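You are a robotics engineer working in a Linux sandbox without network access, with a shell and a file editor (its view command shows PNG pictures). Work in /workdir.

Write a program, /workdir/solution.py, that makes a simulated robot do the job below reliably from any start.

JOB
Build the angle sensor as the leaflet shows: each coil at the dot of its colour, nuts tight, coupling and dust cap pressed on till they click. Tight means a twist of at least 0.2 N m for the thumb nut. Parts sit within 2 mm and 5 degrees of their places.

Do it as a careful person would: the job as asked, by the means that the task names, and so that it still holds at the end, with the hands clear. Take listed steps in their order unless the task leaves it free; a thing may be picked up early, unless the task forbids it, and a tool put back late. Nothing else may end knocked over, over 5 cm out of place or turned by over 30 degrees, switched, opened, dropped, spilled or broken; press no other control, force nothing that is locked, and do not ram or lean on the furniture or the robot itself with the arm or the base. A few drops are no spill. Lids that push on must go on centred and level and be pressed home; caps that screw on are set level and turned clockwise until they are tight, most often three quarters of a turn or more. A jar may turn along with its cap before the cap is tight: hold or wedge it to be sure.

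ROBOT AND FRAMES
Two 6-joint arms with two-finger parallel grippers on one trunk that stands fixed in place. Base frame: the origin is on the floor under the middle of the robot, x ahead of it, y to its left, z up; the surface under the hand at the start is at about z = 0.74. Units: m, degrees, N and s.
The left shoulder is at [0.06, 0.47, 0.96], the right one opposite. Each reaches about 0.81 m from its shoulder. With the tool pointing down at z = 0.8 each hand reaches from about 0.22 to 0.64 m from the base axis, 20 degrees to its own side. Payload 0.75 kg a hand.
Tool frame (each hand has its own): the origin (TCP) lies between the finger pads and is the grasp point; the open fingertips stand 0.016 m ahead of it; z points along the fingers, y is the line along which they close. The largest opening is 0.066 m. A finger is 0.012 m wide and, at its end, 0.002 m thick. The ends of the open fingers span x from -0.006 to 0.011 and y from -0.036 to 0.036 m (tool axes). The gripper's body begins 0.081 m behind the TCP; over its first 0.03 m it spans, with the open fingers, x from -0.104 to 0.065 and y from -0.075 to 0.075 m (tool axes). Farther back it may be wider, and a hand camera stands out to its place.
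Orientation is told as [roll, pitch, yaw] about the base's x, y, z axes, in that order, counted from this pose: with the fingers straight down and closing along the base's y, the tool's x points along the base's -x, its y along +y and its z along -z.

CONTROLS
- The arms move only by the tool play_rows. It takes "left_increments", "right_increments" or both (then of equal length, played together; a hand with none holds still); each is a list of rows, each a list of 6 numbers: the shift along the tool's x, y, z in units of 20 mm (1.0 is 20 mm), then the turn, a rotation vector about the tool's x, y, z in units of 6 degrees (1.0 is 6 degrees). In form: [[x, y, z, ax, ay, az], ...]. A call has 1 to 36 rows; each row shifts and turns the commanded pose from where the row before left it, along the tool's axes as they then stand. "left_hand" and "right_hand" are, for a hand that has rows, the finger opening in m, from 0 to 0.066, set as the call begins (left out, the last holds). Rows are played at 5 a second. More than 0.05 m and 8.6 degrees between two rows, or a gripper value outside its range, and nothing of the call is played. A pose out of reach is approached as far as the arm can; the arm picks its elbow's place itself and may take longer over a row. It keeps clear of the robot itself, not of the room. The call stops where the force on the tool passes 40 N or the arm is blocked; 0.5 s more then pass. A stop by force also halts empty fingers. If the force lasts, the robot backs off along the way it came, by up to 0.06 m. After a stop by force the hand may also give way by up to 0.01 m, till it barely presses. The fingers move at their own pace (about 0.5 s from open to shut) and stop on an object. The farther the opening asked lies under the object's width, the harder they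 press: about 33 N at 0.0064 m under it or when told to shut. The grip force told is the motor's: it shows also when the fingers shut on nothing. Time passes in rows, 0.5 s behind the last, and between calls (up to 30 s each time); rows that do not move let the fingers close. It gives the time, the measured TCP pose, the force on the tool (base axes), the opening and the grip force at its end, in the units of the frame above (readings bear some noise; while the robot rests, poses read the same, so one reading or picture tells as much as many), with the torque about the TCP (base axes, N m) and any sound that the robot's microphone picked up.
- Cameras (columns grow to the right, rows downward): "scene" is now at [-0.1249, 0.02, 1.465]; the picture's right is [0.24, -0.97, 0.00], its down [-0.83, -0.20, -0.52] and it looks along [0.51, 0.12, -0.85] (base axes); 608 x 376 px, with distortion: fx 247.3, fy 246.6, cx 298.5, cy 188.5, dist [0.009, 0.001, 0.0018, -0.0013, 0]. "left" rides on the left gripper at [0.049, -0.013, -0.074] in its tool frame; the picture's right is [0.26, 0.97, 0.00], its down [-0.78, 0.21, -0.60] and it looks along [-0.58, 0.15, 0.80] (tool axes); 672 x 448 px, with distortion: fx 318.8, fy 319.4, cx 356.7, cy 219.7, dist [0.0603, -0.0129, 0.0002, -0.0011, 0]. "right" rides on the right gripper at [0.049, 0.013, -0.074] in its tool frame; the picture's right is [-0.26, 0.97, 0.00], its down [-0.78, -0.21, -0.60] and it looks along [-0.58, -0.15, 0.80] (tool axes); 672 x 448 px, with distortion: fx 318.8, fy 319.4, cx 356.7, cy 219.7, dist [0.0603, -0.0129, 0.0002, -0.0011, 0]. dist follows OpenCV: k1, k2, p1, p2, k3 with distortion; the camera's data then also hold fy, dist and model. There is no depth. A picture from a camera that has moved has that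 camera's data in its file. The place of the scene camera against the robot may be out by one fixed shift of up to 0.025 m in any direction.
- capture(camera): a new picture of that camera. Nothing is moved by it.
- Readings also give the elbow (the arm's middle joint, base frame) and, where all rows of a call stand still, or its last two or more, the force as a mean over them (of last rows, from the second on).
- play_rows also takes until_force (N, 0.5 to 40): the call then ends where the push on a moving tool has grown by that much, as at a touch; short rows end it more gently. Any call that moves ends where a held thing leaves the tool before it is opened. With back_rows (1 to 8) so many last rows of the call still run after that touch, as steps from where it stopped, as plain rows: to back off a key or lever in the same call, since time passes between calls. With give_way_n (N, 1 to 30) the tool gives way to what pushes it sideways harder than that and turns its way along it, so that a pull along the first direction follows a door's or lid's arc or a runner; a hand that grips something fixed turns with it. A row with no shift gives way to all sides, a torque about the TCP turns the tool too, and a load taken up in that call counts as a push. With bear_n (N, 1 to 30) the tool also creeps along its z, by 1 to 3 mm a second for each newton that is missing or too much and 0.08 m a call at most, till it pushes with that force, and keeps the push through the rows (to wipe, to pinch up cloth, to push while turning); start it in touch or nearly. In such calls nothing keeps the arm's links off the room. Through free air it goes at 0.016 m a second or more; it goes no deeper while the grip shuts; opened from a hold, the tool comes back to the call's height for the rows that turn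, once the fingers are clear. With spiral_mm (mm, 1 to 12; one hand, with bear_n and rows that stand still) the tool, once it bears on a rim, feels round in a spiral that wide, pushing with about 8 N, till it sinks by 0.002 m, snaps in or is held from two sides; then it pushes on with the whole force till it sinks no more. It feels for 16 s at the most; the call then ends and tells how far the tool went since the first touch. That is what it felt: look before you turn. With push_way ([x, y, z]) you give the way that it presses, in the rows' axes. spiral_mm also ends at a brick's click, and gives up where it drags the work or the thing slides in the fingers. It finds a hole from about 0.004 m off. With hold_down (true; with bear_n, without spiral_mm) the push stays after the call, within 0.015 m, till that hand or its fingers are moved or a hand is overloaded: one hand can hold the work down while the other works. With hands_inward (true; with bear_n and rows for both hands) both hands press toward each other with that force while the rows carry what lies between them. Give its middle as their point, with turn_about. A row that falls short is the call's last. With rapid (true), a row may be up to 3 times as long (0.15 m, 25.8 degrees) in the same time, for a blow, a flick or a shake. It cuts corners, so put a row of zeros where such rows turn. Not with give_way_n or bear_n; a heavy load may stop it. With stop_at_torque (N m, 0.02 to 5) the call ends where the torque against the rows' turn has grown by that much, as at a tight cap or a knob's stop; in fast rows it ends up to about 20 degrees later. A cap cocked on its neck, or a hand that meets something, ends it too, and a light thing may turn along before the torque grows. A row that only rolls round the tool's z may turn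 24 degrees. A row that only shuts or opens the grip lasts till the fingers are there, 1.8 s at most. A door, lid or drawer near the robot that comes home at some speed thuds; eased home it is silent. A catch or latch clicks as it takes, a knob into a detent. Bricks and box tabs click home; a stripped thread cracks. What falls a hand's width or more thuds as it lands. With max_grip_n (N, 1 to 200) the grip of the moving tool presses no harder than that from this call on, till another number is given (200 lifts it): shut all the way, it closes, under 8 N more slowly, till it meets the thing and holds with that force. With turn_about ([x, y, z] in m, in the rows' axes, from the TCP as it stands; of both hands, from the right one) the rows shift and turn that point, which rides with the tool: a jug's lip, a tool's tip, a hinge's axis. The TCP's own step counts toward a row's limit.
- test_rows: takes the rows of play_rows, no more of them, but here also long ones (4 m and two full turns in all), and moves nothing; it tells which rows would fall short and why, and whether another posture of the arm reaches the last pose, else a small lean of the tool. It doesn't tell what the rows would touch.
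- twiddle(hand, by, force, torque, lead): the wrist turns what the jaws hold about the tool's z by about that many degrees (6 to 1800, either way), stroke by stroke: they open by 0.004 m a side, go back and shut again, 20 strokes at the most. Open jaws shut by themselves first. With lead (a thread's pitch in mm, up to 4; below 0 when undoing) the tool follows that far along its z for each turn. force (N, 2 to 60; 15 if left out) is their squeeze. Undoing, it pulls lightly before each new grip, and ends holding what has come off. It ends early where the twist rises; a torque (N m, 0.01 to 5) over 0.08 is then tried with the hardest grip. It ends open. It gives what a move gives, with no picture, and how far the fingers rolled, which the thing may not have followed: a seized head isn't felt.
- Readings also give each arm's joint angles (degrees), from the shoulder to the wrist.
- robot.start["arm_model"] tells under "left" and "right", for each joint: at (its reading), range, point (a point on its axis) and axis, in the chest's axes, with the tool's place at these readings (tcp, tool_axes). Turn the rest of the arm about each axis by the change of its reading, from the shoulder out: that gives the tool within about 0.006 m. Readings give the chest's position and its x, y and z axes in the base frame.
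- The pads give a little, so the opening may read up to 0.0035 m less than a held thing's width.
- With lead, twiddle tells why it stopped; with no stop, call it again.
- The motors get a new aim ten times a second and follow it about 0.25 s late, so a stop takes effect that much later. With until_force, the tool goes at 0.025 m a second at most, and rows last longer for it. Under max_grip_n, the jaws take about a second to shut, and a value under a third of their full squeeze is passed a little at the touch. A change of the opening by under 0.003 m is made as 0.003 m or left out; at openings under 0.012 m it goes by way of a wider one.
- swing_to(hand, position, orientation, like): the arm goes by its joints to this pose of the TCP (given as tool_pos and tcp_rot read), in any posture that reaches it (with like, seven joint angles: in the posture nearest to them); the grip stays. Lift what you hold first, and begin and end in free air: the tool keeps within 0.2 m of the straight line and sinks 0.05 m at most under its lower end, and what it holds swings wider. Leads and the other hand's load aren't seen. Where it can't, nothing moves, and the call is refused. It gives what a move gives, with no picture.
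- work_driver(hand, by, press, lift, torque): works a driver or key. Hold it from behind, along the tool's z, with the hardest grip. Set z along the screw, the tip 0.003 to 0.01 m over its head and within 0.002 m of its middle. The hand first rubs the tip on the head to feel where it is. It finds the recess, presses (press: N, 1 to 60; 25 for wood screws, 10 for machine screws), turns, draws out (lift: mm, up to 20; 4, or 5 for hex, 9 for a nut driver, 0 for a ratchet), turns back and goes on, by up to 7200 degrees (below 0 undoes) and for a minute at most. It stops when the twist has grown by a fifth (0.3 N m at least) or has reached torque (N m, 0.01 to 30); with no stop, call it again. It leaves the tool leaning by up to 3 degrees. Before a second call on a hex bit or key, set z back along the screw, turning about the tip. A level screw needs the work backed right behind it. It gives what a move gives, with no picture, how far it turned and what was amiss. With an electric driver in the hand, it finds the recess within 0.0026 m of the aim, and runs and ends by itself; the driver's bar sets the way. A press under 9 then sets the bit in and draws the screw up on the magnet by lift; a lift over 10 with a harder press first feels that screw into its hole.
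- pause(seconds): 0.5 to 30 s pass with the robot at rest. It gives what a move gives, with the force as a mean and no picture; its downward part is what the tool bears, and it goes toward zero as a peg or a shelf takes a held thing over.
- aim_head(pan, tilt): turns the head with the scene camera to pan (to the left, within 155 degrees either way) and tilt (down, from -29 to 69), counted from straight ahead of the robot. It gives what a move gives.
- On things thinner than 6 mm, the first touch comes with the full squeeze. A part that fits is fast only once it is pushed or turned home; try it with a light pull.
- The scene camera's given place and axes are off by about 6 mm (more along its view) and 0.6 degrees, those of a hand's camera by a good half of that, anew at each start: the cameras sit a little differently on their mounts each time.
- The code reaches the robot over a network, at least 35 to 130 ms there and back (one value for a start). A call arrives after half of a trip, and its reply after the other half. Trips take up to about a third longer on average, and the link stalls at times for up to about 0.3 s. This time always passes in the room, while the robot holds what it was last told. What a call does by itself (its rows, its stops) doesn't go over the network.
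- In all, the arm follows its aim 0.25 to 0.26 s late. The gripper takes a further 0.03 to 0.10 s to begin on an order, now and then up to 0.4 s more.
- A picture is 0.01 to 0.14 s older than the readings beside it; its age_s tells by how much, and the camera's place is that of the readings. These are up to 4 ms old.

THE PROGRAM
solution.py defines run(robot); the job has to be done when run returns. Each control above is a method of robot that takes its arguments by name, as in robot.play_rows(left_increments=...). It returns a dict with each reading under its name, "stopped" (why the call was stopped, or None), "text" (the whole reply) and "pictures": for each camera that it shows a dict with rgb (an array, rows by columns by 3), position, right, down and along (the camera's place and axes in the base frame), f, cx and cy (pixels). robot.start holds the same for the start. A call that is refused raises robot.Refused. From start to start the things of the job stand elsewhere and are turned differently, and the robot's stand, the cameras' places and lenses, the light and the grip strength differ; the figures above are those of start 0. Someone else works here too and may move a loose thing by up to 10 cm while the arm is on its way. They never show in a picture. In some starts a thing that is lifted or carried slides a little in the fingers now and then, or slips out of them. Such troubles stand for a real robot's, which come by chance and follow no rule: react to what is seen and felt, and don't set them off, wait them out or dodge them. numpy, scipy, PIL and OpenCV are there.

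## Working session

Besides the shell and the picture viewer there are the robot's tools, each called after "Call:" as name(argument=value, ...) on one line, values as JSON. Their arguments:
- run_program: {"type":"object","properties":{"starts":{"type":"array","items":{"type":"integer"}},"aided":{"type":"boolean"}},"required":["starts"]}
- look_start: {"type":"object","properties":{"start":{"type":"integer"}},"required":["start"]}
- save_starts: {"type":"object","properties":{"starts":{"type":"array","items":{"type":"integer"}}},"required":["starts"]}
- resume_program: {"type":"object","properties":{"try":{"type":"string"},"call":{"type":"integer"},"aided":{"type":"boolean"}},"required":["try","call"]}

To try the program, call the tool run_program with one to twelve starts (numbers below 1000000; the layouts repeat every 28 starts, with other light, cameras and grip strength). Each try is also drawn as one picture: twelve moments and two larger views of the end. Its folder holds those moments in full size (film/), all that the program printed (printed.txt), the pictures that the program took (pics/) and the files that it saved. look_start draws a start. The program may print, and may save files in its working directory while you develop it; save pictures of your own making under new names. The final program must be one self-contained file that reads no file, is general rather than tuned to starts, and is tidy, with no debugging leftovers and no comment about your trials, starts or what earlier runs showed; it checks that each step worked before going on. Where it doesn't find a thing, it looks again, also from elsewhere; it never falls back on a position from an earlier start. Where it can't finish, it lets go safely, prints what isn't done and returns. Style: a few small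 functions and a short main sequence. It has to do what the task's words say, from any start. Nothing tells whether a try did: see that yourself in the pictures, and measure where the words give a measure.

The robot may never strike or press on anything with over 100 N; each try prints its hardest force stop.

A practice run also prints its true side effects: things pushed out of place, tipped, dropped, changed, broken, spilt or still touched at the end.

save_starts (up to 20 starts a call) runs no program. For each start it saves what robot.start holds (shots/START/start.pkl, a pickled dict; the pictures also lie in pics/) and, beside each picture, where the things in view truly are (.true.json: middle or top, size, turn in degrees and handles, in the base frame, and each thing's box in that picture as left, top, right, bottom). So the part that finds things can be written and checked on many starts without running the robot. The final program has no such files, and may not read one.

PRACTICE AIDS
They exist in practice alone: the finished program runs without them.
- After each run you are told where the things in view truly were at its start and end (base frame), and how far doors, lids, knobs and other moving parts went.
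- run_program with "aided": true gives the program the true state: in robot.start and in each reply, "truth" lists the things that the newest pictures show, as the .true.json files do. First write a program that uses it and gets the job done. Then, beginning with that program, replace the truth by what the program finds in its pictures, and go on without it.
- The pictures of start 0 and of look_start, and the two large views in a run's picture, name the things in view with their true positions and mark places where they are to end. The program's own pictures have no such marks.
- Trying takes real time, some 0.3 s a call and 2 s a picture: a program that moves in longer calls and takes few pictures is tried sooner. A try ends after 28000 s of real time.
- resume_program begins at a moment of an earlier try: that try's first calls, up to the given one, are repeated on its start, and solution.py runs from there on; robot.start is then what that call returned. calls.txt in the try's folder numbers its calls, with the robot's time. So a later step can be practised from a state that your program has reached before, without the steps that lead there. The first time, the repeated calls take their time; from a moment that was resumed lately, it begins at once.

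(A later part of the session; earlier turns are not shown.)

```bash
cd /workdir && cat src/h_hand.py src/i_build.py
```

```text
# ---------------------------------------------------------------- taking parts up and setting them down

class Grip:
    """A part in a hand; hold is the tool's pose in the part's frame."""

    def __init__(self, arm, part, hold):
        self.arm, self.part, self.hold = arm, part, hold

    def on_tool(self, points):
        return carry(inv(self.hold), points)

    def look(self, others=()):
        """Sees how the part truly sits; it swivels most easily about the line between the fingers."""
        view = self.arm.look()
        tool, kind = view.camera @ inv(self.arm.mount), self.part.kind
        guess = tool @ inv(self.hold)
        pivot = carry(guess, kind.grip)
        spread = spread_of([2, 0.6, 2], [1.5, 6, 2], tool[:3, :3], guess[:3, 3] - pivot)
        best = Fit(guess, 0.0, 0, None)
        for swivel in (0, 12, -12, 25, -25, 45, -45):
            start = pose(pivot, turn(tool[:3, 1] * swivel * DEG)) @ pose(-pivot) @ guess
            fit = search_shape(view, kind.shape, start, spread, others, reach=18, reaches=(8, 6, 4, 3, 2, 2, 1.5))
            best = fit if fit.score > best.score + 0.05 * (swivel != 0) else best
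            if best.score > 0.6 * kind.clarity:
                break
        log("held", view, self.arm, fit=best, kind=kind.name)
        note_fit("held", best, inv(self.hold), inv(tool) @ best.pose)
        if best.score < 0.3:
            raise Mishap("the %s does not show between the fingers" % kind.name)
        self.hold, self.part.pose = inv(best.pose) @ tool, best.pose
        return view


def close_look(bench, view, part):
    """The pose of a loose part as a near picture shows it, or None if it is not there."""
    kind, others = part.kind, bench.things([part])
    lever = part.pose[:3, 3] - part.middle
    place = search_shape(view, kind.shape, part.pose, spread_of([3, 3, 2], [4, 4, 5], lever=lever), others, 16, 3, (6, 4, 3, 2, 2, 1.5)).pose
    score = agreement([view], kind, place, others)
    if score < SURE:
        floor = TABLE if not on_fixture(bench, part.middle) else kind.shape.lowest(part.pose)
        score, place = max((score + 0.05, place), recognise([view], kind, part.middle[:2], floor, others), key=lambda f: f[0])
    log("loose", view, None, fit=Fit(place, score, 0, None), kind=kind.name)
    note_fit("loose", Fit(place, score, 0, None), part.pose, place)
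    if score < 0.45:
        return None
    if place[2, 2] > np.cos(3 * DEG) and abs(place[2, 3] - TABLE) < 2.5 * MM:
        upright = pose(np.r_[place[:2, 3], TABLE], rot_z(yaw_of(place)))
        place = fit_shape([view], kind.shape, upright, spread_of([2, 2, 0.2], [0.3, 0.3, 3]), others, (4, 3, 2, 1.5)).pose
    return place


def approach(bench, move):
    """Brings the open hand near the part and looks at it; tells whether it lies as was thought."""
    part, arm = move.part, move.arm
    bench.make_way(arm)
    bench.travel(arm, backed(part.pose @ move.hold, 0.05), opening=OPEN)
    place = close_look(bench, arm.look(), part)
    if place is None:
        bench.parts.remove(part)
        bench.doubted.append((part.kind, part.middle))
        search(bench, part.middle)
        return False
    change = step_between(part.pose @ move.hold, place @ move.hold)
    part.pose = place
    return np.linalg.norm(change[:3]) < 5 * MM and np.linalg.norm(change[3:]) < 7 * DEG


def mark_obstacle(bench, arm, clear_of):
    """Notes that something stands under the fingertips."""
    for way in (1, -1):
        tip = carry(arm.tool, [0.004, way * (arm.width / 2 + 0.002), 0.015])
        cells = (np.linalg.norm(CHART.xy - tip[:2], axis=-1) < 0.005) & ~footprint(clear_of, 0.001)
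        bench.relief[cells] = np.maximum(bench.relief[cells], tip[2])


def take(bench, move):
    """Picks the part up and looks how it sits between the fingers."""
    part, arm, kind = move.part, move.arm, move.part.kind
    tool, pinch = part.pose @ move.hold, carry(inv(move.hold), [kind.grip])
    arm.go(backed(tool, 0.02), opening=kind.width + 2 * SLACK, max_grip_n=60)
    arm.settle(backed(tool, 0.02), pinch, 1.2 * MM, 2 * MM)
    if arm.move(tool, 5 * MM) or np.linalg.norm(carry(arm.tool, pinch) - carry(tool, pinch)) > 4 * MM:
        mark_obstacle(bench, arm, part)
        raise Mishap("something is in the way of the fingers")
    arm.learn()
    arm.settle(tool, pinch, 1.0 * MM, 0.8 * MM, 2)
    arm.grip(0)
    note("gripped", arm.width / MM, (carry(arm.tool, pinch) - carry(tool, pinch))[0] / MM)
    if abs(arm.width + MM - kind.width) > 3 * MM:
        arm.grip(kind.width + 2 * SLACK)
        raise Mishap("the fingers did not close on the " + kind.name)
    held = inv(arm.tool) @ part.pose
    bench.grip = Grip(arm, part, inv(shifted(held, carry(held, kind.grip) * [0, -1, 0])))
    bench.parts.remove(part)
    arm.go(lifted(tool, bench.headroom(part.pose)))
    bench.grip.look()
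    return bench.grip


def release(bench, grip):
    """Opens the hand without disturbing the part, and backs off."""
    arm, here = grip.arm, grip.arm.tool
    grip.part.pose = here @ inv(grip.hold)
    arm.relax()
    arm.grip(grip.part.kind.width + 2 * SLACK)
    bench.grip = None
    bench.parts.append(grip.part)
    arm.go(backed(here, 0.05))


def set_down(bench, grip, places):
    """Puts the held part on the mat, in the first of these poses that is easy, or else in the easiest."""
    arm, best = grip.arm, (AWKWARD, None)
    for place in places:
        turns, costs = turns_about(bench, grip, place, LIFT)
        best = min(best, (costs.min(), turns[costs.argmin()]), key=lambda option: option[0])
        if best[0] < 3:
            break
    place = best[1]
    if place is None:
        raise Mishap("there is no place to put the %s down" % grip.part.kind.name)
    bench.travel(arm, lifted(place @ grip.hold, LIFT))
    grip.look()
    tool, middle = place @ grip.hold, grip.on_tool([grip.part.shape.middle])
    arm.go(lifted(tool, 6 * MM))
    arm.settle(lifted(tool, 6 * MM), middle, 2 * MM, 1 * MM)
    arm.follow([lifted(tool, 3 * MM), tool, arm.leaning(tool, 1.5 * MM), arm.leaning(tool, 2.5 * MM)])
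    release(bench, grip)
    grip.part.pose = place


def fetch(bench, kind, goal):
    """Gets a part of this kind into a hand with a hold that suits the goal, regrasping on the mat as needed."""
    regrasp = REGRASP
    for _ in range(12):
        parts = [part for part in bench.parts if part.kind is kind]
        move = plan(bench, parts, goal(Part(kind, np.eye(4))), regrasp) if parts else None
        if move is None:
            bench.parts = [part for part in bench.parts if part.kind is not kind]
            search(bench)
        elif approach(bench, move):
            grip = take(bench, move)
            if move.place is None:
                return grip
            set_down(bench, grip, itertools.chain([move.place], rests(bench, move.part, move.place[2, 2] < 0.7)))
            regrasp += 0.5
    raise Mishap("no %s was found that can be taken" % kind.name)


def recover(bench):
    """Gets the hands clear after a mishap; what is still held is put aside and what fell is looked for."""
    grip, spot = bench.grip, bench.grip and bench.grip.arm.tool[:3, 3]
    for arm in bench.arms:
        if arm.tool[2, 3] < BASE_TOP + 0.13:
            arm.relax()
            rising = [lifted(arm.tool, height) for height in np.arange(0.01, BASE_TOP + 0.14 - arm.tool[2, 3], 0.01)]
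            arm.glide([tool for tool in rising if arm.room(tool) > -2 * DEG] or [arm.tool])
    if grip and grip.arm.width > 0.3 * grip.part.kind.width:
        set_down(bench, grip, rests(bench, grip.part, True))
    elif grip:
        bench.grip = None
        bench.doubted.append((grip.part.kind, spot))
        search(bench, spot)


# ---------------------------------------------------------------- fitting parts to the sensor

GOLDEN_ANGLE = 137.5


class Seat:
    """A part's place in the sensor (mm). The part meets what guides it at gate above that place, and the
    fingers can take it down to short above it."""

    def __init__(self, kind, at, height, gate, method, short=0.0):
        self.kind, self.pose, self.gate, self.method, self.short = kind, pose(np.r_[at, height] * MM), gate * MM, method, short * MM
        self.holes = np.array([hole + (0,) for hole in (RODS if kind.keyed else [(0, 0)])]) * MM


def search_offset(count):
    """The next point of a widening spiral, along and across the line of sight; depth is seen less well."""
    return np.array(polar(0.6 * MM * np.sqrt(max(count - 2, 0)), GOLDEN_ANGLE * count)) * [1.5, 0.9]


def sensor_in(bench, view, others):
    """The sensor's pose as this picture has it, which takes out what the calibration leaves."""
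    fit = fit_shape([view], bench.sensor, bench.base, spread_of(0.8, 0.15), others, reaches=(4, 3, 2, 1.5))
    log("sensor", view, None, fit=fit)
    note_fit("sensor", fit, bench.base, fit.pose)
    return fit.pose


def shaft_tip(bench):
    return carry(bench.shaft.pose, SHAFT.height * UP)


def sight_shaft(bench, arm):
    """Looks from above how the shaft leans in its one bearing."""
    tools = viewpoints(bench, arm, bench.base[:3, 3] + 0.05 * UP, (0.16, 0.2), margin=0.02)
    if len(tools):
        bench.travel(arm, tools[np.argmax(unit((tools @ arm.mount)[:, :3, 3] - bench.base[:3, 3])[:, 2])], opening=OPEN)
        view = arm.look()
        base = sensor_in(bench, view, [(SHAFT.shape, bench.shaft.pose)])
        upright = base @ pose(MM * UP)
        leans = [(0, 0)] + [polar(lean * DEG, heading) for lean in (3.5, 6.5) for heading in range(0, 360, 30)]
        fits = [fit_shape([view], SHAFT.shape, upright, spread_of([0.7, 0.7, 1], [5, 5, 0.1]), [(bench.sensor, base)],
                          start=nudged(upright, np.r_[0, 0, 0, lean, 0])) for lean in leans]
        best = max(fits, key=lambda fit: fit.score)
        log("lean", view, arm, fit=best, kind=SHAFT.name)
        note_fit("lean", best, upright, best.pose)
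        bench.shaft.pose = bench.base @ inv(base) @ best.pose


class Fitting:
    """A held part on its way into its seat."""

    def __init__(self, bench, grip, seat):
        self.bench, self.grip, self.arm, self.seat = bench, grip, grip.arm, seat
        self.headroom = bench.headroom(bench.base @ seat.pose)
        self.turns, self.costs = turns_about(bench, grip, lifted(bench.base @ seat.pose, seat.short), self.headroom)
        if self.costs.min() > 2 * AWKWARD:
            raise Mishap("the %s sits too far askew in the fingers" % seat.kind.name)
        self.choose_turn(self.costs.argmin())

    def choose_turn(self, index):
        self.place = lifted(inv(self.bench.base) @ self.turns[index], -self.seat.short)
        self.home, self.holes = self.bench.base @ self.place @ self.grip.hold, self.grip.on_tool(self.seat.holes)

    def aim(self):
        """Looks at the part and the sensor together and sets home, the tool's pose with the part in its seat."""
        view = self.grip.look(self.bench.things())
        base = sensor_in(self.bench, view, [(self.grip.part.shape, self.grip.part.pose)])
        self.home, self.holes = base @ self.place @ self.grip.hold, self.grip.on_tool(self.seat.holes)
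        self.sight = unit((self.home[:3, 3] - view.camera[:3, 3]) * [1, 1, 0])
        note_truth(self.bench, self.grip, base)
        if self.arm.room(self.home) < -2 * DEG:
            raise Mishap("the %s has turned too far in the fingers" % self.seat.kind.name)

    def come_over(self, aside=np.zeros(3)):
        self.bench.travel(self.arm, shifted(self.home, aside + self.headroom * UP))

    def miss(self):
        """From the holes' places in the seat to where they are now."""
        return carry(self.arm.tool, self.holes) - carry(self.home, self.holes)

    def height(self):
        return self.miss()[:, 2].mean()

    def hover(self, height, aside=np.zeros(3)):
        """Rises or sinks to this height over the seat, aims afresh, and comes to rest there."""
        self.arm.goal = self.arm.joints
        self.arm.go(shifted(self.home, aside + (height + 2 * MM) * UP), 6 * MM)
        self.aim()
        self.arm.go(shifted(self.home, aside + height * UP), 3 * MM)
        self.arm.settle(shifted(self.home, aside + height * UP), self.holes, 1.2 * MM, 1.2 * MM, 2)

    def peck(self, height, offset, rise=5 * MM * UP, force=5, wiggle=1.3 * MM):
        """Sets the part down at this height, shifted and turned by offset, and rubs it round a little.
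        Returns how it is shifted and turned in the end."""
        arm, centre = self.arm, carry(self.home, self.holes).mean(0)

        def at(step):
            return pose(centre + np.r_[step[:2], height], rot_z(step[2])) @ pose(-centre) @ self.home

        def bearing_on(tool, share=1.0):
            return arm.leaning(arm.pressing(tool, self.holes.mean(0), share * force / 2), share * min(force, 5) / 2 * MM)

        touch, twist = at(offset), DEG * self.seat.kind.keyed
        path = [shifted(touch, rise)] * 2 + [shifted(touch, rise * [1, 1, 0.5]), touch, bearing_on(touch, 0.5), bearing_on(touch)]
        rubs = [bearing_on(at(offset + np.r_[polar(wiggle, a), twist * np.sin(1.5 * a * DEG)])) for a in range(0, 451, 90) if wiggle]
        arm.goal = arm.joints
        arm.follow(path + rubs + path[-1:])
        return np.r_[self.miss().mean(0)[:2], turn_of(arm.tool[:3, :3] @ self.home[:3, :3].T)[2] * self.seat.kind.keyed]

    def feel_in(self, gate, depth=2.5 * MM, aside=np.zeros(3), force=5, fresh=True):
        """Pecks at the guide's mouth in a widening pattern till the part sinks in by depth."""
        trim = np.zeros(3)
        for count in range(30):
            if count % 6 == 0 and (count or fresh):
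                self.hover(gate + 5 * MM, aside)
                trim /= 2
            along, across = search_offset(count)
            wanted = along * self.sight + across * np.cross(UP, self.sight)
            wanted[2] = 0.15 * DEG * np.sqrt(count) * np.sin(2.0 * count) * self.seat.kind.keyed
            got = self.peck(gate, wanted + trim, 5 * MM * UP + aside, force)
            note_peck(self, count, got, gate)
            if self.height() < gate - depth:
                centre = carry(self.home, self.holes).mean(0)
                self.home = pose(centre + np.r_[got[:2], 0], rot_z(got[2])) @ pose(-centre) @ self.home
                return
            trim = np.clip(trim + 0.4 * (wanted - got), -3 * np.array([MM, MM, DEG]), 3 * np.array([MM, MM, DEG]))
        raise Mishap("the %s does not go in" % self.seat.kind.name)

    def lower(self):
        """Takes the part down along its guide, shaking it where it sticks."""
        arm = self.arm
        for attempt in range(6):
            before, arm.goal = self.height(), arm.joints
            end = lifted(self.home, max(before - 0.012, 0) if attempt or before < 0.02 else before / 2 - 0.005)
            path = line_between(arm.tool, end, 3 * MM) + [arm.leaning(end, 3 * MM)]
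            if attempt:
                path = [shifted(tool, np.r_[polar(1.2 * MM, 90 * k), 0]) for k, tool in enumerate(path + path[-1:] * 3)] + path[-1:]
            arm.follow(path)
            note("lower", self.miss().mean(0) / MM)
            if self.height() < 1.5 * MM or attempt and self.height() > before - 0.7 * MM:
                break

    def bear_down(self, forces, done):
        """Presses the held part down ever harder till done says so."""
        for force in forces:
            stopped = self.arm.follow([self.arm.pressing(lifted(self.home, self.height()), self.holes[0], force)] * 3)
            note("bear", force, self.miss()[0] / MM, self.arm.heard)
            if stopped or done():
                break

    def on_guide(self):
        """Whether the picture shows the part upright and in line with its seat."""
        self.aim()
        off = inv(self.home @ inv(self.grip.hold)) @ self.grip.part.pose
        return off[2, 2] > np.cos(9 * DEG) and np.linalg.norm(off[:2, 3]) < 4 * MM


def press_from_above(bench, arm, seat, axes, opening):
    """Presses a part home with the tips of the open fingers."""
    axes = tool_axes(np.arctan2(-axes[0, 1], axes[1, 1]), np.arcsin(axes[2, 0] * -1))[0]
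    tip = np.array([4 + 5 * np.clip(-axes[2, 0] / 0.06, -1, 1), 0, 15.6]) * MM
    top = carry(bench.base @ seat.pose, seat.kind.height * UP)
    tool, over = pose(top - axes @ tip, axes), seat.gate + 4 * MM
    arm.go(lifted(tool, over + 0.01), opening=opening)
    arm.go(lifted(tool, over))
    arm.settle(lifted(tool, over), [tip], 0.7 * MM, 1.5 * MM)
    height = seat.short
    arm.move(lifted(tool, height), 2 * MM)
    for force in (4, 8, 12, 16, 20, 24, 28, 28):
        before, height = height, (carry(arm.tool, tip) - top)[2]
        note("press", force, (carry(arm.tool, tip) - top) / MM, arm.heard)
        if force > 16 and height < 0.5 * MM and height > before - 0.3 * MM:
            break
        if arm.move(arm.pressing(lifted(tool, height), tip, force), 3 * MM):
            break
    arm.goal = arm.joints
    arm.move(lifted(tool, over))
    arm.go(backed(tool, 0.05))


def in_seat(bench, arm, part, seat):
    """Looks whether a part that was let go sits in its seat; if not, its pose is what the picture shows."""
    arm.grip(OPEN)
    view, shape = arm.look(), part.shape
    base = sensor_in(bench, view, [(shape, part.pose)])
    others, home = [(bench.sensor, base)], base @ seat.pose
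    lean = 5 if part.kind is SHAFT else 0.5
    tilts = [np.r_[0, 0, 0, polar(tilt * DEG, heading), 0] for tilt, heading in [(0, 0)] + [(5, a) for a in range(0, 360, 60)]]
    seated = max((fit_shape([view], shape, home, spread_of([0.5, 0.5, 0.3], [lean, lean, 0.3]), others, (4, 3, 2, 1.5), nudged(home, tilt))
                  for tilt in tilts[:1 if lean < 1 else None]), key=lambda fit: fit.score)
    starts = [nudged(home, tilt) for tilt in tilts] + [lifted(home, z) for z in np.arange(0.004, seat.gate + 0.002, 0.004)] + [part.pose]
    free = max((fit_shape([view], shape, start, spread_of([0.7, 0.7, 3], [5, 5, 0.5]), others, (5, 3, 2, 1.5)) for start in starts),
               key=lambda fit: fit.score * min(1, fit.count / (0.6 * seated.count + 1)))
    log("seated", view, arm, fit=seated, free=tuple(free), kind=part.kind.name)
    note_seated(bench, part, seated, free, home)
    good = [fit for fit in (seated, free) if fit.score > max(0.4 * part.kind.clarity, 0.9 * free.score)
            and abs(fit.pose[2, 3] - home[2, 3]) < 1.4 * MM and fit.pose[2, 2] > np.cos((3.5 + 1.5 * lean) * DEG)]
    part.pose = bench.base @ inv(base) @ (good + [free])[0].pose
    return bool(good)


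def slide_on(bench, grip, seat):
    """Fits a part that slides freely once it has found its guide."""
    fitting, gate, aside = Fitting(bench, grip, seat), seat.gate, np.zeros(3)
    if seat.kind.keyed:
        aside = pass_over_shaft(fitting)
    else:
        fitting.come_over()
    for _ in range(4):
        fitting.feel_in(gate, aside=aside)
        fitting.lower()
        if fitting.height() > seat.gate - 4.5 * MM:
            gate = fitting.height()
        elif fitting.on_guide():
            release(bench, grip)
            return in_seat(bench, grip.arm, grip.part, seat)
    raise Mishap("the %s does not slide on" % seat.kind.name)


def pass_over_shaft(fitting):
    """Takes the middle hole over the leaning shaft; returns how far aside the part must keep above its gate."""
    bench, arm = fitting.bench, fitting.arm
    lean = shaft_tip(bench) - carry(bench.base, fitting.seat.pose[:3, 3])
    tip, aside = lean[2] - fitting.seat.kind.shape.tubes[0, 2], lean * [1, 1, 0]
    fitting.come_over(aside)
    fitting.hover(lean[2] + 5 * MM, aside)
    if tip - 13 * MM > fitting.seat.gate + 5 * MM:
        arm.go(shifted(fitting.home, 0.8 * aside + (tip - 14 * MM) * UP), 3 * MM)
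        return np.zeros(3)
    arm.go(shifted(fitting.home, 0.8 * aside + (fitting.seat.gate + 7 * MM) * UP), 3 * MM)
    return 0.45 * aside


def press_into_base(bench, grip, seat):
    """Starts the first bearing in its seat and presses it home."""
    fitting = Fitting(bench, grip, seat)
    fitting.come_over()
    fitting.hover(seat.gate + 5 * MM)
    fitting.peck(seat.gate, np.r_[4.5 * MM * fitting.home[:2, 1], 0], wiggle=0)
    note("rim", fitting.height() / MM)
    fitting.feel_in(fitting.height(), 1.0 * MM, fresh=False)
    return finish_pressing(fitting, 0.02)


def press_over_shaft(bench, grip, seat):
    """Takes the second bearing over the shaft's tip and shoulder into the hub and presses it home."""
    fitting = Fitting(bench, grip, seat)
    lean = shaft_tip(bench) - carry(bench.base, seat.pose[:3, 3])
    fitting.come_over(lean * [1, 1, 0])
    fitting.home = shifted(fitting.home, lean * [1, 1, 0])
    fitting.feel_in(lean[2], aside=lean * [1, 1, 0])
    fitting.arm.goal = fitting.arm.joints
    fitting.arm.move(lifted(fitting.home, 0.018), 3 * MM)
    fitting.aim()
    for force in (5, 5, 8, 8, 12, 12, 16, 16, 20, 20, 25):
        fitting.peck(min(fitting.height(), 0.013), np.zeros(3), 2 * MM * UP, force)
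        note("shoulder", force, fitting.miss()[0] / MM)
        if fitting.height() < 0.0075:
            break
    return finish_pressing(fitting, 0.02)


def finish_pressing(fitting, opening):
    bench, arm, seat = fitting.bench, fitting.arm, fitting.seat
    release(bench, fitting.grip)
    for _ in range(2):
        press_from_above(bench, arm, seat, fitting.home[:3, :3], opening)
        if in_seat(bench, arm, fitting.grip.part, seat):
            return True
    return False


def click_on(bench, grip, seat):
    """Presses a part onto its plug till it clicks."""
    fitting, arm = Fitting(bench, grip, seat), grip.arm
    fitting.come_over()
    arm.heard, gate = "", seat.gate
    for _ in range(4):
        fitting.feel_in(gate, 2 * MM)
        gate = min(gate, fitting.height() + 0.5 * MM)
        fitting.bear_down((5, 10, 15, 20, 24, 28), lambda: "snap" in arm.heard or "click" in arm.heard)
        if "snap" in arm.heard or "click" in arm.heard or fitting.height() < 0:
            release(bench, grip)
            return in_seat(bench, arm, grip.part, seat)
    raise Mishap("the %s does not click" % seat.kind.name)


# ---------------------------------------------------------------- the thumb nuts

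PITCH = 1 * MM


def longest_arc(costs):
    """The last index and the length of the longest run of easy turns."""
    easy = np.tile(costs < costs.min() + 2, 2)
    runs = np.array([len(list(itertools.takewhile(bool, easy[:end + 1][::-1][:len(costs) // 2]))) for end in range(len(costs), len(easy))])
    merit = [run - 0.5 * np.take(costs, range(end - run + 1, end + 1), mode="wrap").max(initial=0) for end, run in enumerate(runs)]
    end = int(np.argmax(merit))
    return end, (runs[end] - 1) * 2 * np.pi / len(costs)


def turned(fitting, angle, height, offset=np.zeros(2)):
    """The tool's pose with the nut turned clockwise by angle from home."""
    centre = carry(fitting.home, fitting.holes[0])
    return pose(centre + np.r_[offset, height], rot_z(-angle)) @ pose(-centre) @ fitting.home


def stroke(fitting, arc, height, force, offset=np.zeros(2), **options):
    """Turns the nut clockwise, following its pitch; returns how far, and whether the twist stopped it."""
    arm, angles = fitting.arm, np.linspace(0, arc, int(arc / (7.5 * DEG)) + 2)
    path = [turned(fitting, a, max(height - PITCH * a / (2 * np.pi), 0), offset) for a in angles]
    stopped = arm.follow([arm.pressing(tool, fitting.holes[0], force) for tool in path], **options)
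    done = -turn_of(arm.tool[:3, :3] @ path[len(path) // 2][:3, :3].T)[2] + angles[len(path) // 2]
    note_stroke(fitting, done, stopped)
    return done, bool(stopped)


def start_thread(fitting, arc):
    """Sets the nut on its rod and turns it till a light pull no longer lifts it."""
    arm, gate = fitting.arm, fitting.seat.gate
    for count in range(10):
        fitting.hover(gate + 5 * MM)
        along, across = search_offset(count and 2 * count + 2)
        wanted, trim = along * fitting.sight + across * np.cross(UP, fitting.sight), np.zeros(3)
        for _ in range(4):
            got = fitting.peck(gate, wanted + trim, force=3, wiggle=0)
            note_peck(fitting, count, got, gate)
            if np.linalg.norm(got - wanted) < 0.5 * MM:
                break
            trim += 0.6 * (wanted - got)
        done, _ = stroke(fitting, arc, fitting.height(), 4, (wanted + trim)[:2])
        before, arm.goal = fitting.height(), arm.joints
        arm.follow([lifted(arm.tool, z * MM) for z in (2, 4, 6, 6)])
        note("pull", (fitting.height() - before) / MM)
        if fitting.height() < before + 3 * MM:
            arm.relax()
            return done
        arm.glide([turned(fitting, a, gate + 7 * MM) for a in np.linspace(done, 0, int(arc / (7.5 * DEG)) + 2)])
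    raise Mishap("the nut does not take the thread")


def screw_on(bench, grip, seat):
    """Starts a nut on its rod and turns it, stroke by stroke, till it is tight."""
    fitting, arm = Fitting(bench, grip, seat), grip.arm
    first, arc = longest_arc(fitting.costs)
    note("arc", arc / DEG)
    fitting.choose_turn(first)
    fitting.come_over()
    total = done = start_thread(fitting, arc)
    stops = 0
    while stops < 2 and total < 9 * 2 * np.pi:
        height = max(seat.gate - PITCH * total / (2 * np.pi), 0)
        arm.relax()
        arm.grip(NUT.width + 2 * SLACK)
        arm.glide([turned(fitting, a, height) for a in np.linspace(done, -2 * DEG, int(done / (7.5 * DEG)) + 2)] + [turned(fitting, 0, height)])
        arm.settle(turned(fitting, 0, height), fitting.holes, 1 * MM, 0.8 * MM, 2)
        arm.grip(0)
        if abs(arm.width + MM - NUT.width) > 3 * MM:
            raise Mishap("the nut came off its rod")
        done, stopped = stroke(fitting, arc, height, 0, stop_at_torque=0.3)
        total, stops = total + done, stops + 1 if stopped else 0
    release(bench, grip)
    return in_seat(bench, arm, grip.part, seat) and stops == 2


# ---------------------------------------------------------------- the job

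def seats(bench):
    """The seats in the leaflet's order; within a step, the hardest to reach comes first."""
    def far_first(step):
        def distance(seat):
            return min(np.linalg.norm(carry(bench.base, seat.pose[:3, 3]) - shoulder(arm.side)) for arm in bench.arms)
        return sorted(step, key=distance, reverse=True)

    coils = [COILS[max(COILS, key=lambda colour: votes[colour])] for votes in bench.dots]
    return [Seat(BEARING, (0, 0), 0, 5.8, press_into_base, short=4.5),
            *far_first(Seat(kind, at, 0, 25, slide_on) for kind, at in zip(coils, CORES)),
            Seat(SHAFT, (0, 0), 1, 9, slide_on),
            *far_first(Seat(SPACER, at, 0, 57.4, slide_on) for at in RODS),
            Seat(BOARD, (0, 0), 38, 19.4, slide_on),
            Seat(PLATE, (0, 0), 40, 17.4, slide_on),
            Seat(BEARING, (0, 0), 56, 10, press_over_shaft, short=4.5),
            *far_first(Seat(NUT, at, 52, 5.4, screw_on) for at in RODS),
            Seat(CAP, CONNECTOR, 54, 10, click_on),
            Seat(COUPLING, (0, 0), 70, 10, click_on)]


def add_to_sensor(bench, part, seat):
    bench.parts.remove(part)
    bench.fitted.append(seat.kind)
    if seat.kind is SHAFT:
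        bench.shaft = part
        return
    bench.sensor = bench.sensor.joined(part.shape, seat.pose[:3, 3])
    if seat.method is press_over_shaft:
        bench.sensor, bench.shaft = bench.sensor.joined(SHAFT.shape, MM * UP), None


def install(bench, seat):
    """Fits one part, trying afresh after a mishap; tells whether it sits in its seat."""
    def goal(part):
        place = lifted(bench.base @ seat.pose, seat.short)
        return Station(bench, part, place, bench.headroom(place), 5, 60 * DEG * (seat.kind is NUT))

    trouble = False
    for _ in range(8):
        try:
            if trouble:
                recover(bench)
            trouble = False
            if bench.shaft and seat.kind in (BOARD, PLATE, BEARING):
                sight_shaft(bench, min(bench.arms, key=lambda arm: np.linalg.norm(arm.tool[:3, 3] - bench.base[:3, 3])))
            grip = fetch(bench, seat.kind, goal)
            if seat.method(bench, grip, seat):
                add_to_sensor(bench, grip.part, seat)
                return True
            print("The %s is not in its seat yet." % seat.kind.name)
        except Mishap as mishap:
            print("Trying again:", mishap)
            trouble = True
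    return False
```

```bash
cd /workdir && cat src/b_vis.py src/d_models.py
```

```text
# ---------------------------------------------------------------- shapes and their outlines

def tube(radius, z0, z1, at=(0, 0), bore=0.0, edges="tbs"):
    """An upright tube in mm. edges: t top rim, b bottom rim, s sides, i and j the bore's rims."""
    return at[0] * MM, at[1] * MM, z0 * MM, z1 * MM, radius * MM, bore * MM, edges


def ring(radius, z, at=(0, 0)):
    return at[0] * MM, at[1] * MM, z * MM, radius * MM


def polygon(corners, z):
    points = [np.array([x, y, z]) * MM for x, y in corners]
    return list(zip(points, points[1:] + points[:1]))


class Shape:
    """A rigid thing made of upright tubes, with further circles and lines that show on it."""

    def __init__(self, tubes, rings=(), lines=()):
        self.pieces = list(tubes), list(rings), list(lines)
        self.tubes = np.array([t[:6] for t in tubes])
        rings, sides = list(rings), []
        for x, y, z0, z1, radius, bore, edges in tubes:
            rims = {"t": (z1, radius), "b": (z0, radius), "i": (z1, bore), "j": (z0, bore)}
            rings += [(x, y) + rims[e] for e in edges if e in rims]
            if "s" in edges:
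                count = int(np.clip((z1 - z0) / (1.7 * MM), 1, 24))
                heights = z0 + (np.arange(count) + 0.5) / count * (z1 - z0)
                sides += [(x, y, z, radius, way) for z in heights for way in (-1, 1)]
        self.sides = np.array(sides).reshape(-1, 5)
        points, ways = [], []
        for x, y, z, radius in rings:
            count = int(np.clip(radius / (0.27 * MM), 16, 110))
            a = (np.arange(count) + 0.5) / count * 2 * np.pi
            points.append(np.c_[x + radius * np.cos(a), y + radius * np.sin(a), z + 0 * a])
            ways.append(np.c_[-np.sin(a), np.cos(a), 0 * a])
        for start, end in lines:
            count = int(np.clip(np.linalg.norm(end - start) / (3.1 * MM), 3, 36))
            points.append(start + np.outer((np.arange(count) + 0.5) / count, end - start))
            ways.append(np.tile(unit(end - start), (count, 1)))
        self.points, self.ways = np.vstack(points), np.vstack(ways)
        x, y, z0, z1, radius, _ = self.tubes.T
        self.middle = np.array([0, 0, (z0.min() + z1.max()) / 2])
        self.size = np.hypot(np.hypot(x, y) + radius, np.maximum(z1 - self.middle[2], self.middle[2] - z0)).max()

    def joined(self, other, by):
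        """This shape with another one set upright on it."""
        tubes, rings, lines = other.pieces
        return Shape(self.pieces[0] + [(t[0] + by[0], t[1] + by[1], t[2] + by[2], t[3] + by[2]) + t[4:] for t in tubes],
                     self.pieces[1] + [(r[0] + by[0], r[1] + by[1], r[2] + by[2], r[3]) for r in rings],
                     self.pieces[2] + [(a + by, b + by) for a, b in lines])

    def gap(self, points):
        """The distance from each point, given in the shape's frame, to the nearest tube."""
        x, y, z0, z1, radius, _ = self.tubes.T
        side = np.hypot(points[..., 0, None] - x, points[..., 1, None] - y) - radius
        end = np.maximum(z0 - points[..., 2, None], points[..., 2, None] - z1)
        outside = np.hypot(np.maximum(side, 0), np.maximum(end, 0))
        return (outside + np.minimum(np.maximum(side, end), 0)).min(-1)

    def lowest(self, place):
        """The height of the shape's lowest point in this pose."""
        x, y, z0, z1, radius, _ = self.tubes.T
        ends = carry(place, np.c_[np.r_[x, x], np.r_[y, y], np.r_[z0, z1]])
        return (ends[:, 2] - np.r_[radius, radius] * np.hypot(*place[:2, 2])).min()

    def outline(self, eye):
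        """Points on the edges as seen from eye, and the edges' directions there."""
        away = eye[:2] - self.sides[:, :2]
        radius = self.sides[:, 3]
        spread = np.arccos(np.minimum(radius / np.maximum(np.linalg.norm(away, axis=1), 1e-9), 1))
        a = np.arctan2(away[:, 1], away[:, 0]) + self.sides[:, 4] * spread
        sides = self.sides[:, :3] + radius[:, None] * np.c_[np.cos(a), np.sin(a), 0 * a]
        return np.vstack([self.points, sides]), np.vstack([self.ways, np.tile(UP, (len(a), 1))])

    def hides(self, eye, points, grow):
        """Which points the tubes, made larger by grow, hide from eye."""
        ray = points - eye
        x, y, z0, z1, radius, bore = (c[None, :] for c in self.tubes.T)
        dx, dy, dz = (np.where(abs(c) < 1e-9, 1e-9, c)[:, None] for c in ray.T)
        low, high = (z0 - grow - eye[2]) / dz, (z1 + grow - eye[2]) / dz
        flat = dx * dx + dy * dy
        middle = ((x - eye[0]) * dx + (y - eye[1]) * dy) / flat
        miss = (x - eye[0]) ** 2 + (y - eye[1]) ** 2 - middle ** 2 * flat
        outer = np.sqrt(np.maximum((radius + grow) ** 2 - miss, 0) / flat)
        inner = np.sqrt(np.maximum(np.where(bore > 0, bore - grow, 0) ** 2 - miss, 0) / flat)
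        enter = np.maximum(np.maximum(np.minimum(low, high), middle - outer), 0)
        leave = np.minimum(np.minimum(np.maximum(low, high), middle + outer), 1)
        return ((enter < leave) & ((enter < middle - inner) | (leave > middle + inner))).any(1)


OTHER, MAT, GREEN, DARK, PALE, RED, ORANGE, YELLOW, BLUE = range(9)


def colour_classes(rgb):
    """A colour class for each pixel; brightness and the hue of green are taken relative to the table's mat."""
    hue, saturation, value = cv2.split(cv2.cvtColor(rgb / 255, cv2.COLOR_RGB2HSV))
    mat = (abs(hue - 160) < 12) & (saturation > 0.4)
    mat_hue, mat_value = (np.median(hue[mat]), np.median(value[mat])) if mat.mean() > 0.05 else (158, 0.75)
    grey = saturation < 0.27
    return np.select(
        [(value < 0.16) | grey & (value < 0.57 * mat_value), grey, abs(hue - mat_hue - 6) < 15, (hue > 95) & (hue < 160),
         (hue > 200) & (hue < 260), (hue < 12) | (hue > 335), hue < 33, hue < 75],
        [DARK, PALE, MAT, GREEN, BLUE, RED, ORANGE, YELLOW], OTHER).astype(np.uint8)


def camera_pose(picture):
    axes = np.stack([picture["right"], picture["down"], picture["along"]], 1)
    return pose(picture["position"], turn(turn_of(axes)))


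class View:
    """A picture, the pose of its camera, and the part of it that the fingers leave free."""

    def __init__(self, picture, camera):
        self.rgb, self.camera = picture["rgb"], camera
        self.matrix = np.array([[picture["f"], 0, picture["cx"]], [0, picture["fy"], picture["cy"]], [0, 0, 1]])
        self.dist = np.asarray(picture["dist"], float)
        self.free = np.zeros(self.rgb.shape[:2], np.uint8)
        self.free[3:-3, 3:-3] = 1
        smooth = cv2.GaussianBlur(self.rgb.astype(np.float32), (0, 0), 0.7)
        self.slopes = [cv2.Scharr(smooth, cv2.CV_32F, 1 - k, k).astype(np.int16) for k in (0, 1)]
        self.classes = colour_classes(smooth)

    def pixels(self, points, camera=None):
        """Where the points show; those behind the camera land outside the picture."""
        local = carry(inv(self.camera if camera is None else camera), points)
        depth = np.maximum(local[..., 2], 1e-3)
        x, y = np.clip(local[..., 0] / depth, -1.9, 1.9), np.clip(local[..., 1] / depth, -1.9, 1.9)
        k1, k2, p1, p2, _ = self.dist
        r2 = x * x + y * y
        gain = 1 + k1 * r2 + k2 * np.minimum(r2, 3) ** 2
        u = x * gain + 2 * p1 * x * y + p2 * (r2 + 2 * x * x)
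        v = y * gain + p1 * (r2 + 2 * y * y) + 2 * p2 * x * y
        out = np.stack([u, v], -1) * self.matrix.diagonal()[:2] + self.matrix[:2, 2]
        return np.where(local[..., 2:] > 0.01, out, -1e3)

    def rays(self, pixels):
        flat = cv2.undistortPoints(np.asarray(pixels, float).reshape(-1, 1, 2), self.matrix, self.dist)[:, 0]
        return np.c_[flat, np.ones(len(flat))] @ self.camera[:3, :3].T

    def at_height(self, pixels, z):
        rays, eye = self.rays(pixels), self.camera[:3, 3]
        return eye + rays * ((z - eye[2]) / np.minimum(rays[:, 2], -1e-3))[:, None]

    def sample(self, image, pixels):
        grid = np.asarray(pixels, np.float32).reshape(len(pixels), -1, 2)
        out = cv2.remap(image, grid, None, cv2.INTER_LINEAR)
        return out.reshape(pixels.shape[:-1] + image.shape[2:])

    def cells(self, pixels):
        u, v = np.moveaxis(np.rint(pixels).astype(int), -1, 0)
        return np.clip(v, 0, self.free.shape[0] - 1), np.clip(u, 0, self.free.shape[1] - 1)

    def shows(self, pixels):
        return self.free[self.cells(pixels)] > 0

    def colours(self, points):
        """The colour class in which each point shows, or -1 where the picture does not reach."""
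        cells = self.cells(self.pixels(points))
        return np.where(self.free[cells] > 0, self.classes[cells].astype(int), -1)

    def edge_strength(self, pixels, normals):
        """How much more the colour changes across the expected edge than along it."""
        gx, gy = (self.sample(s, pixels) / np.float32(32) for s in self.slopes)
        nx, ny = normals.T[..., None, None].astype(np.float32)
        across = np.linalg.norm(gx * nx + gy * ny, axis=-1)
        along = np.linalg.norm(gx * ny - gy * nx, axis=-1)
        return np.maximum(across - along, 0)


Edges = namedtuple("Edges", "points pixels normals index")
Fit = namedtuple("Fit", "pose score count information")


def visible_edges(view, shape, place, others=()):
    """The edges of a shape at this place that the picture should show."""
    eye = view.camera[:3, 3]
    own_eye = carry(inv(place), eye)
    points, ways = shape.outline(own_eye)
    world = carry(place, points)
    pixels = view.pixels(world)
    index = np.flatnonzero(view.shows(pixels))
    index = index[~shape.hides(own_eye, points[index], -0.15 * MM)]
    for other, other_place in others:
        back = inv(other_place)
        index = index[~other.hides(carry(back, eye), carry(back, world[index]), 0.6 * MM)]
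    way = view.pixels(carry(place, points[index] + 0.2 * MM * ways[index])) - pixels[index]
    return Edges(world[index], pixels[index], unit(way[:, ::-1] * [1, -1]), index)


def find_edges(view, edges, reach):
    """For each expected edge point, the offset in pixels to the likeliest edge and its weight."""
    offsets = np.arange(-reach - 0.5, reach + 0.6, 0.5)
    strength = view.edge_strength(edges.pixels[:, None] + offsets[:, None] * edges.normals[:, None], edges.normals)
    middle = strength[:, 1:-1]
    peak = (middle >= strength[:, :-2]) & (middle > strength[:, 2:])
    merit = peak * middle / (middle + 6) * np.exp(-0.5 * (offsets[1:-1] / (0.8 * reach)) ** 2)
    best = merit.argmax(1)
    rows = np.arange(len(best))
    a, b, c = (strength[rows, best + k] for k in range(3))
    offset = offsets[best + 1] + 0.25 * np.clip((a - c) / np.minimum(a - 2 * b + c, -1e-6), -1, 1)
    return offset, peak[rows, best] * b * b / (b * b + 25)


def edge_gains(view, edges, centre):
    """Pixels that each edge point moves across its edge per shift and per turn about centre."""
    local = carry(inv(view.camera), edges.points)
    scale = view.matrix[0, 0] / local[:, 2:]
    push = np.c_[edges.normals, -(edges.normals * local[:, :2]).sum(1) / local[:, 2]] * scale
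    push = push @ view.camera[:3, :3].T
    return np.c_[push, np.cross(edges.points - centre, push)]


def fit_shape(views, shape, guess, spread, others=(), reaches=(6, 4, 3, 2, 2, 1.5), start=None):
    """Pulls a shape onto the edges in the pictures. spread is the covariance of the guess."""
    prior = np.linalg.inv(spread)
    place, information = guess if start is None else start, prior
    for reach in reaches:
        seen = [(view, visible_edges(view, shape, place, others)) for view in views]
        found = [find_edges(view, edges, reach) + (edge_gains(view, edges, place[:3, 3]),)
                 for view, edges in seen if len(edges.index) >= 8]
        if not found:
            return Fit(guess, 0.0, 0, prior)
        offset, weight, gains = (np.concatenate(column) for column in zip(*found))
        drift, step = step_between(guess, place), np.zeros(6)
        for width in (0.7 * reach, 0.4 * reach, 0.3 * reach):
            trust = weight / (1 + ((offset - gains @ step) / width) ** 2) ** 2
            trust *= 0.5 / max(0.3 * reach, 0.5) ** 2
            information = prior + gains.T @ (trust[:, None] * gains)
            step = np.linalg.solve(information, gains.T @ (trust * offset) - prior @ drift)
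        place = nudged(place, step)
    score = np.mean(weight / (1 + ((offset - gains @ step) / 0.8) ** 4))
    return Fit(place, score, len(offset), information)


def likely_shifts(view, edges, reach, count):
    """The shifts of the picture, within reach pixels, at which the edges fit best."""
    stride = max(1.0, reach / 22)
    line = np.arange(-reach, reach + 0.1, stride)
    shifts = np.stack(np.meshgrid(line, line), -1).reshape(-1, 2)
    pick = np.linspace(0, len(edges.index) - 1, min(len(edges.index), 120)).astype(int)
    strength = view.edge_strength(edges.pixels[pick, None] + shifts, edges.normals[pick])
    merit = (strength / (strength + 4)).mean(0).reshape(len(line), -1)
    peaks = np.flatnonzero(merit == cv2.dilate(merit, np.ones((5, 5))))
    return shifts[peaks[np.argsort(-merit.ravel()[peaks])[:count]]]


def search_shape(view, shape, guess, spread, others=(), reach=20, count=3, reaches=(4, 3, 2, 2, 1.5)):
    """As fit_shape, from a guess that may be out by up to reach pixels."""
    edges = visible_edges(view, shape, guess, others)
    if len(edges.index) < 8:
        return Fit(guess, 0.0, 0, np.linalg.inv(spread))
    gains = edge_gains(view, edges, guess[:3, 3])
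    solve = np.linalg.solve(np.linalg.inv(spread) + gains.T @ gains, gains.T)
    fits = [fit_shape([view], shape, guess, spread, others, reaches, nudged(guess, solve @ (edges.normals @ shift)))
            for shift in likely_shifts(view, edges, reach, count)]
    return max(fits, key=lambda fit: fit.score * min(1, fit.count / (0.7 * len(edges.index))))


def spread_of(shift_mm, turn_deg, axes=np.eye(3), lever=np.zeros(3)):
    """Covariance of a pose that may shift along and turn about these axes; lever leads from the pivot to it."""
    frame = np.kron(np.eye(2), axes)
    frame[:3, 3:] = np.cross(lever, np.eye(3)) @ axes
    sigma = np.r_[np.broadcast_to(shift_mm, 3) * MM, np.broadcast_to(turn_deg, 3) * DEG]
    return frame @ np.diag(sigma ** 2) @ frame.T


# ---------------------------------------------------------------- the sensor and its parts (mm)

TABLE, BASE_TOP = 0.74, 0.76
CORES = [polar(40, 30 + 60 * k) for k in range(6)]
DOTS = [polar(60, 30 + 60 * k) for k in range(6)]
RODS = [polar(60, 120 * k) for k in range(3)]
FIXTURE = (81.4, 104.6)
CORNERS = [(1, 1), (-1, 1), (-1, -1), (1, -1)]

BASE = Shape(
    [tube(69.3, -8.5, 0, edges="t"), tube(20.9, 0, 5.8, bore=16.5, edges="ti")]
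    + [tube(4.75, 0, 22.5, at, edges="bs") for at in CORES] + [tube(3.53, 22.5, 24.85, at, edges="t") for at in CORES]
    + [tube(2.77, 0, 47, at, edges="s") for at in RODS] + [tube(3, 47, 57.4, at, edges="ts") for at in RODS]
    + [tube(4.32, -8.5, -5.74, (69.94 * a, 93.03 * b), edges="t") for a, b in CORNERS],
    [ring(3.26, 0.1, at) for at in DOTS],
    polygon([(FIXTURE[0] * a, FIXTURE[1] * b) for a, b in CORNERS], -8.5)
    + polygon([(-60.9 + 4.6 * a, 13.14 * b) for a, b in CORNERS], 0.1))

CONNECTOR = (-45, 0)


def dabs(radius, z, colours, at=(0, 0)):
    """Points on a circle (mm) and the colour classes in which they should show."""
    return np.array([np.add(polar(radius, a), at).tolist() + [z] for a in range(0, 360, 30)]) * MM, colours


class Kind:
    """A sort of part, in mm. The fingertips take it at grip, where it is that wide. Its first dabs mark a patch
    of that radius by which it is spotted. lying is the height of its axis when it lies on its side, and clarity
    how well its edges show at best."""

    def __init__(self, name, count, shape, grip, width, paint, patch, lying=None, keyed=False, flips=False, clarity=1.0):
        self.name, self.count, self.shape, self.paint, self.keyed, self.flips = name, count, shape, paint, keyed, flips
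        self.grip, self.width, self.patch, self.lying = np.array(grip) * MM, width * MM, patch * MM, lying and lying * MM
        self.height, self.clarity = float(shape.tubes[:, 3].max()), clarity
        self.long = not keyed and self.height > 2 * self.lying


COIL = Shape([tube(12, 0.1, 1.5, bore=5.3, edges="bj"), tube(11, 1.5, 24.5, bore=5.3, edges=""), tube(11.5, 7.1, 19),
              tube(12, 24.5, 25.9, bore=5.3, edges="ti")])
COILS = {colour: Kind(name + " coil", 2, COIL, (0, 0, 18), 24, [dabs(9, 13, [colour])], 12, lying=12, flips=True)
         for name, colour in (("red", RED), ("yellow", YELLOW), ("blue", BLUE))}
BEARING = Kind("bearing", 2, Shape([tube(15.85, 0, 10, bore=6, edges="tbsi")], [ring(13.35, 10), ring(8.4, 10)]),
               (0, 0, 7), 32, [dabs(10.9, 10, [DARK, PALE])], 16, lying=16, flips=True)
SHAFT = Kind("magnet shaft", 1, Shape([tube(5.75, 0, 12, edges="bs"), tube(18.9, 12, 32), tube(5.8, 32, 68),
                                       tube(3.9, 68, 77.5, edges="s"), tube(3.1, 77.5, 79, edges="t")]),
             (0, 0, 52), 11.6, [dabs(14, 22, [DARK])], 17, lying=19, clarity=0.8)
SPACER = Kind("spacer", 3, Shape([tube(7.1, 0, 37.9, bore=3.15, edges="tbsij")]), (0, 0, 27), 14,
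              [dabs(4, 19, [PALE]), dabs(4.5, 4, [PALE]), dabs(4.5, 34, [PALE])], 7, lying=7, flips=True)
BOARD = Kind("circuit board", 1, Shape([tube(68, 0, 1.9, bore=9.8, edges="ti"), tube(9, 1.9, 15, CONNECTOR), tube(6.8, 15, 26, CONNECTOR)],
                                       [ring(radius, 1.9, at) for at in RODS for radius in (3.25, 6.1)]),
             CONNECTOR + (9,), 18, [dabs(25, 2, [GREEN]), dabs(4, 22, [DARK], CONNECTOR)], 68, keyed=True, clarity=0.9)
PLATE = Kind("end plate", 1, Shape([tube(70, 8, 12, bore=10, edges="tb"), tube(21, 12, 22, bore=17.1, edges="tbsi"),
                                    tube(21, 12, 15, bore=10.1, edges="i")] + [tube(6.5, 0, 8, at, edges="bs") for at in RODS],
                                   [ring(3.25, 12, at) for at in RODS] + [ring(10.15, 12, CONNECTOR)]),
             (0, 0, 17.5), 42, [dabs(29, 12, [PALE]), dabs(5, 10, [MAT, GREEN, DARK], CONNECTOR)], 70, keyed=True)
NUT = Kind("thumb nut", 3, Shape([tube(7, 0, 5, bore=3.45, edges="bj"), tube(12.9, 5, 13.4, bore=3.45, edges="bs"),
                                  tube(12.7, 13.4, 14, bore=3.45, edges="ti")]),
           (0, 0, 9.5), 26, [dabs(8, 13, [YELLOW])], 13, lying=13)
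CAP = Kind("dust cap", 1, Shape([tube(10.4, 0, 13.7)], [ring(7, 0)]), (0, 0, 8), 21, [dabs(6, 7, [DARK])], 10, lying=10.4)
COUPLING = Kind("coupling", 1, Shape([tube(12.05, 0, 15.5)], [ring(4, 0)]), (0, 0, 9), 24, [dabs(7, 8, [ORANGE])], 12, lying=12)
KINDS = [BOARD, PLATE, SHAFT, *COILS.values(), BEARING, SPACER, NUT, COUPLING, CAP]


class Part:
    def __init__(self, kind, place):
        self.kind, self.shape, self.pose = kind, kind.shape, place

    @property
    def middle(self):
        return carry(self.pose, self.shape.middle)
```

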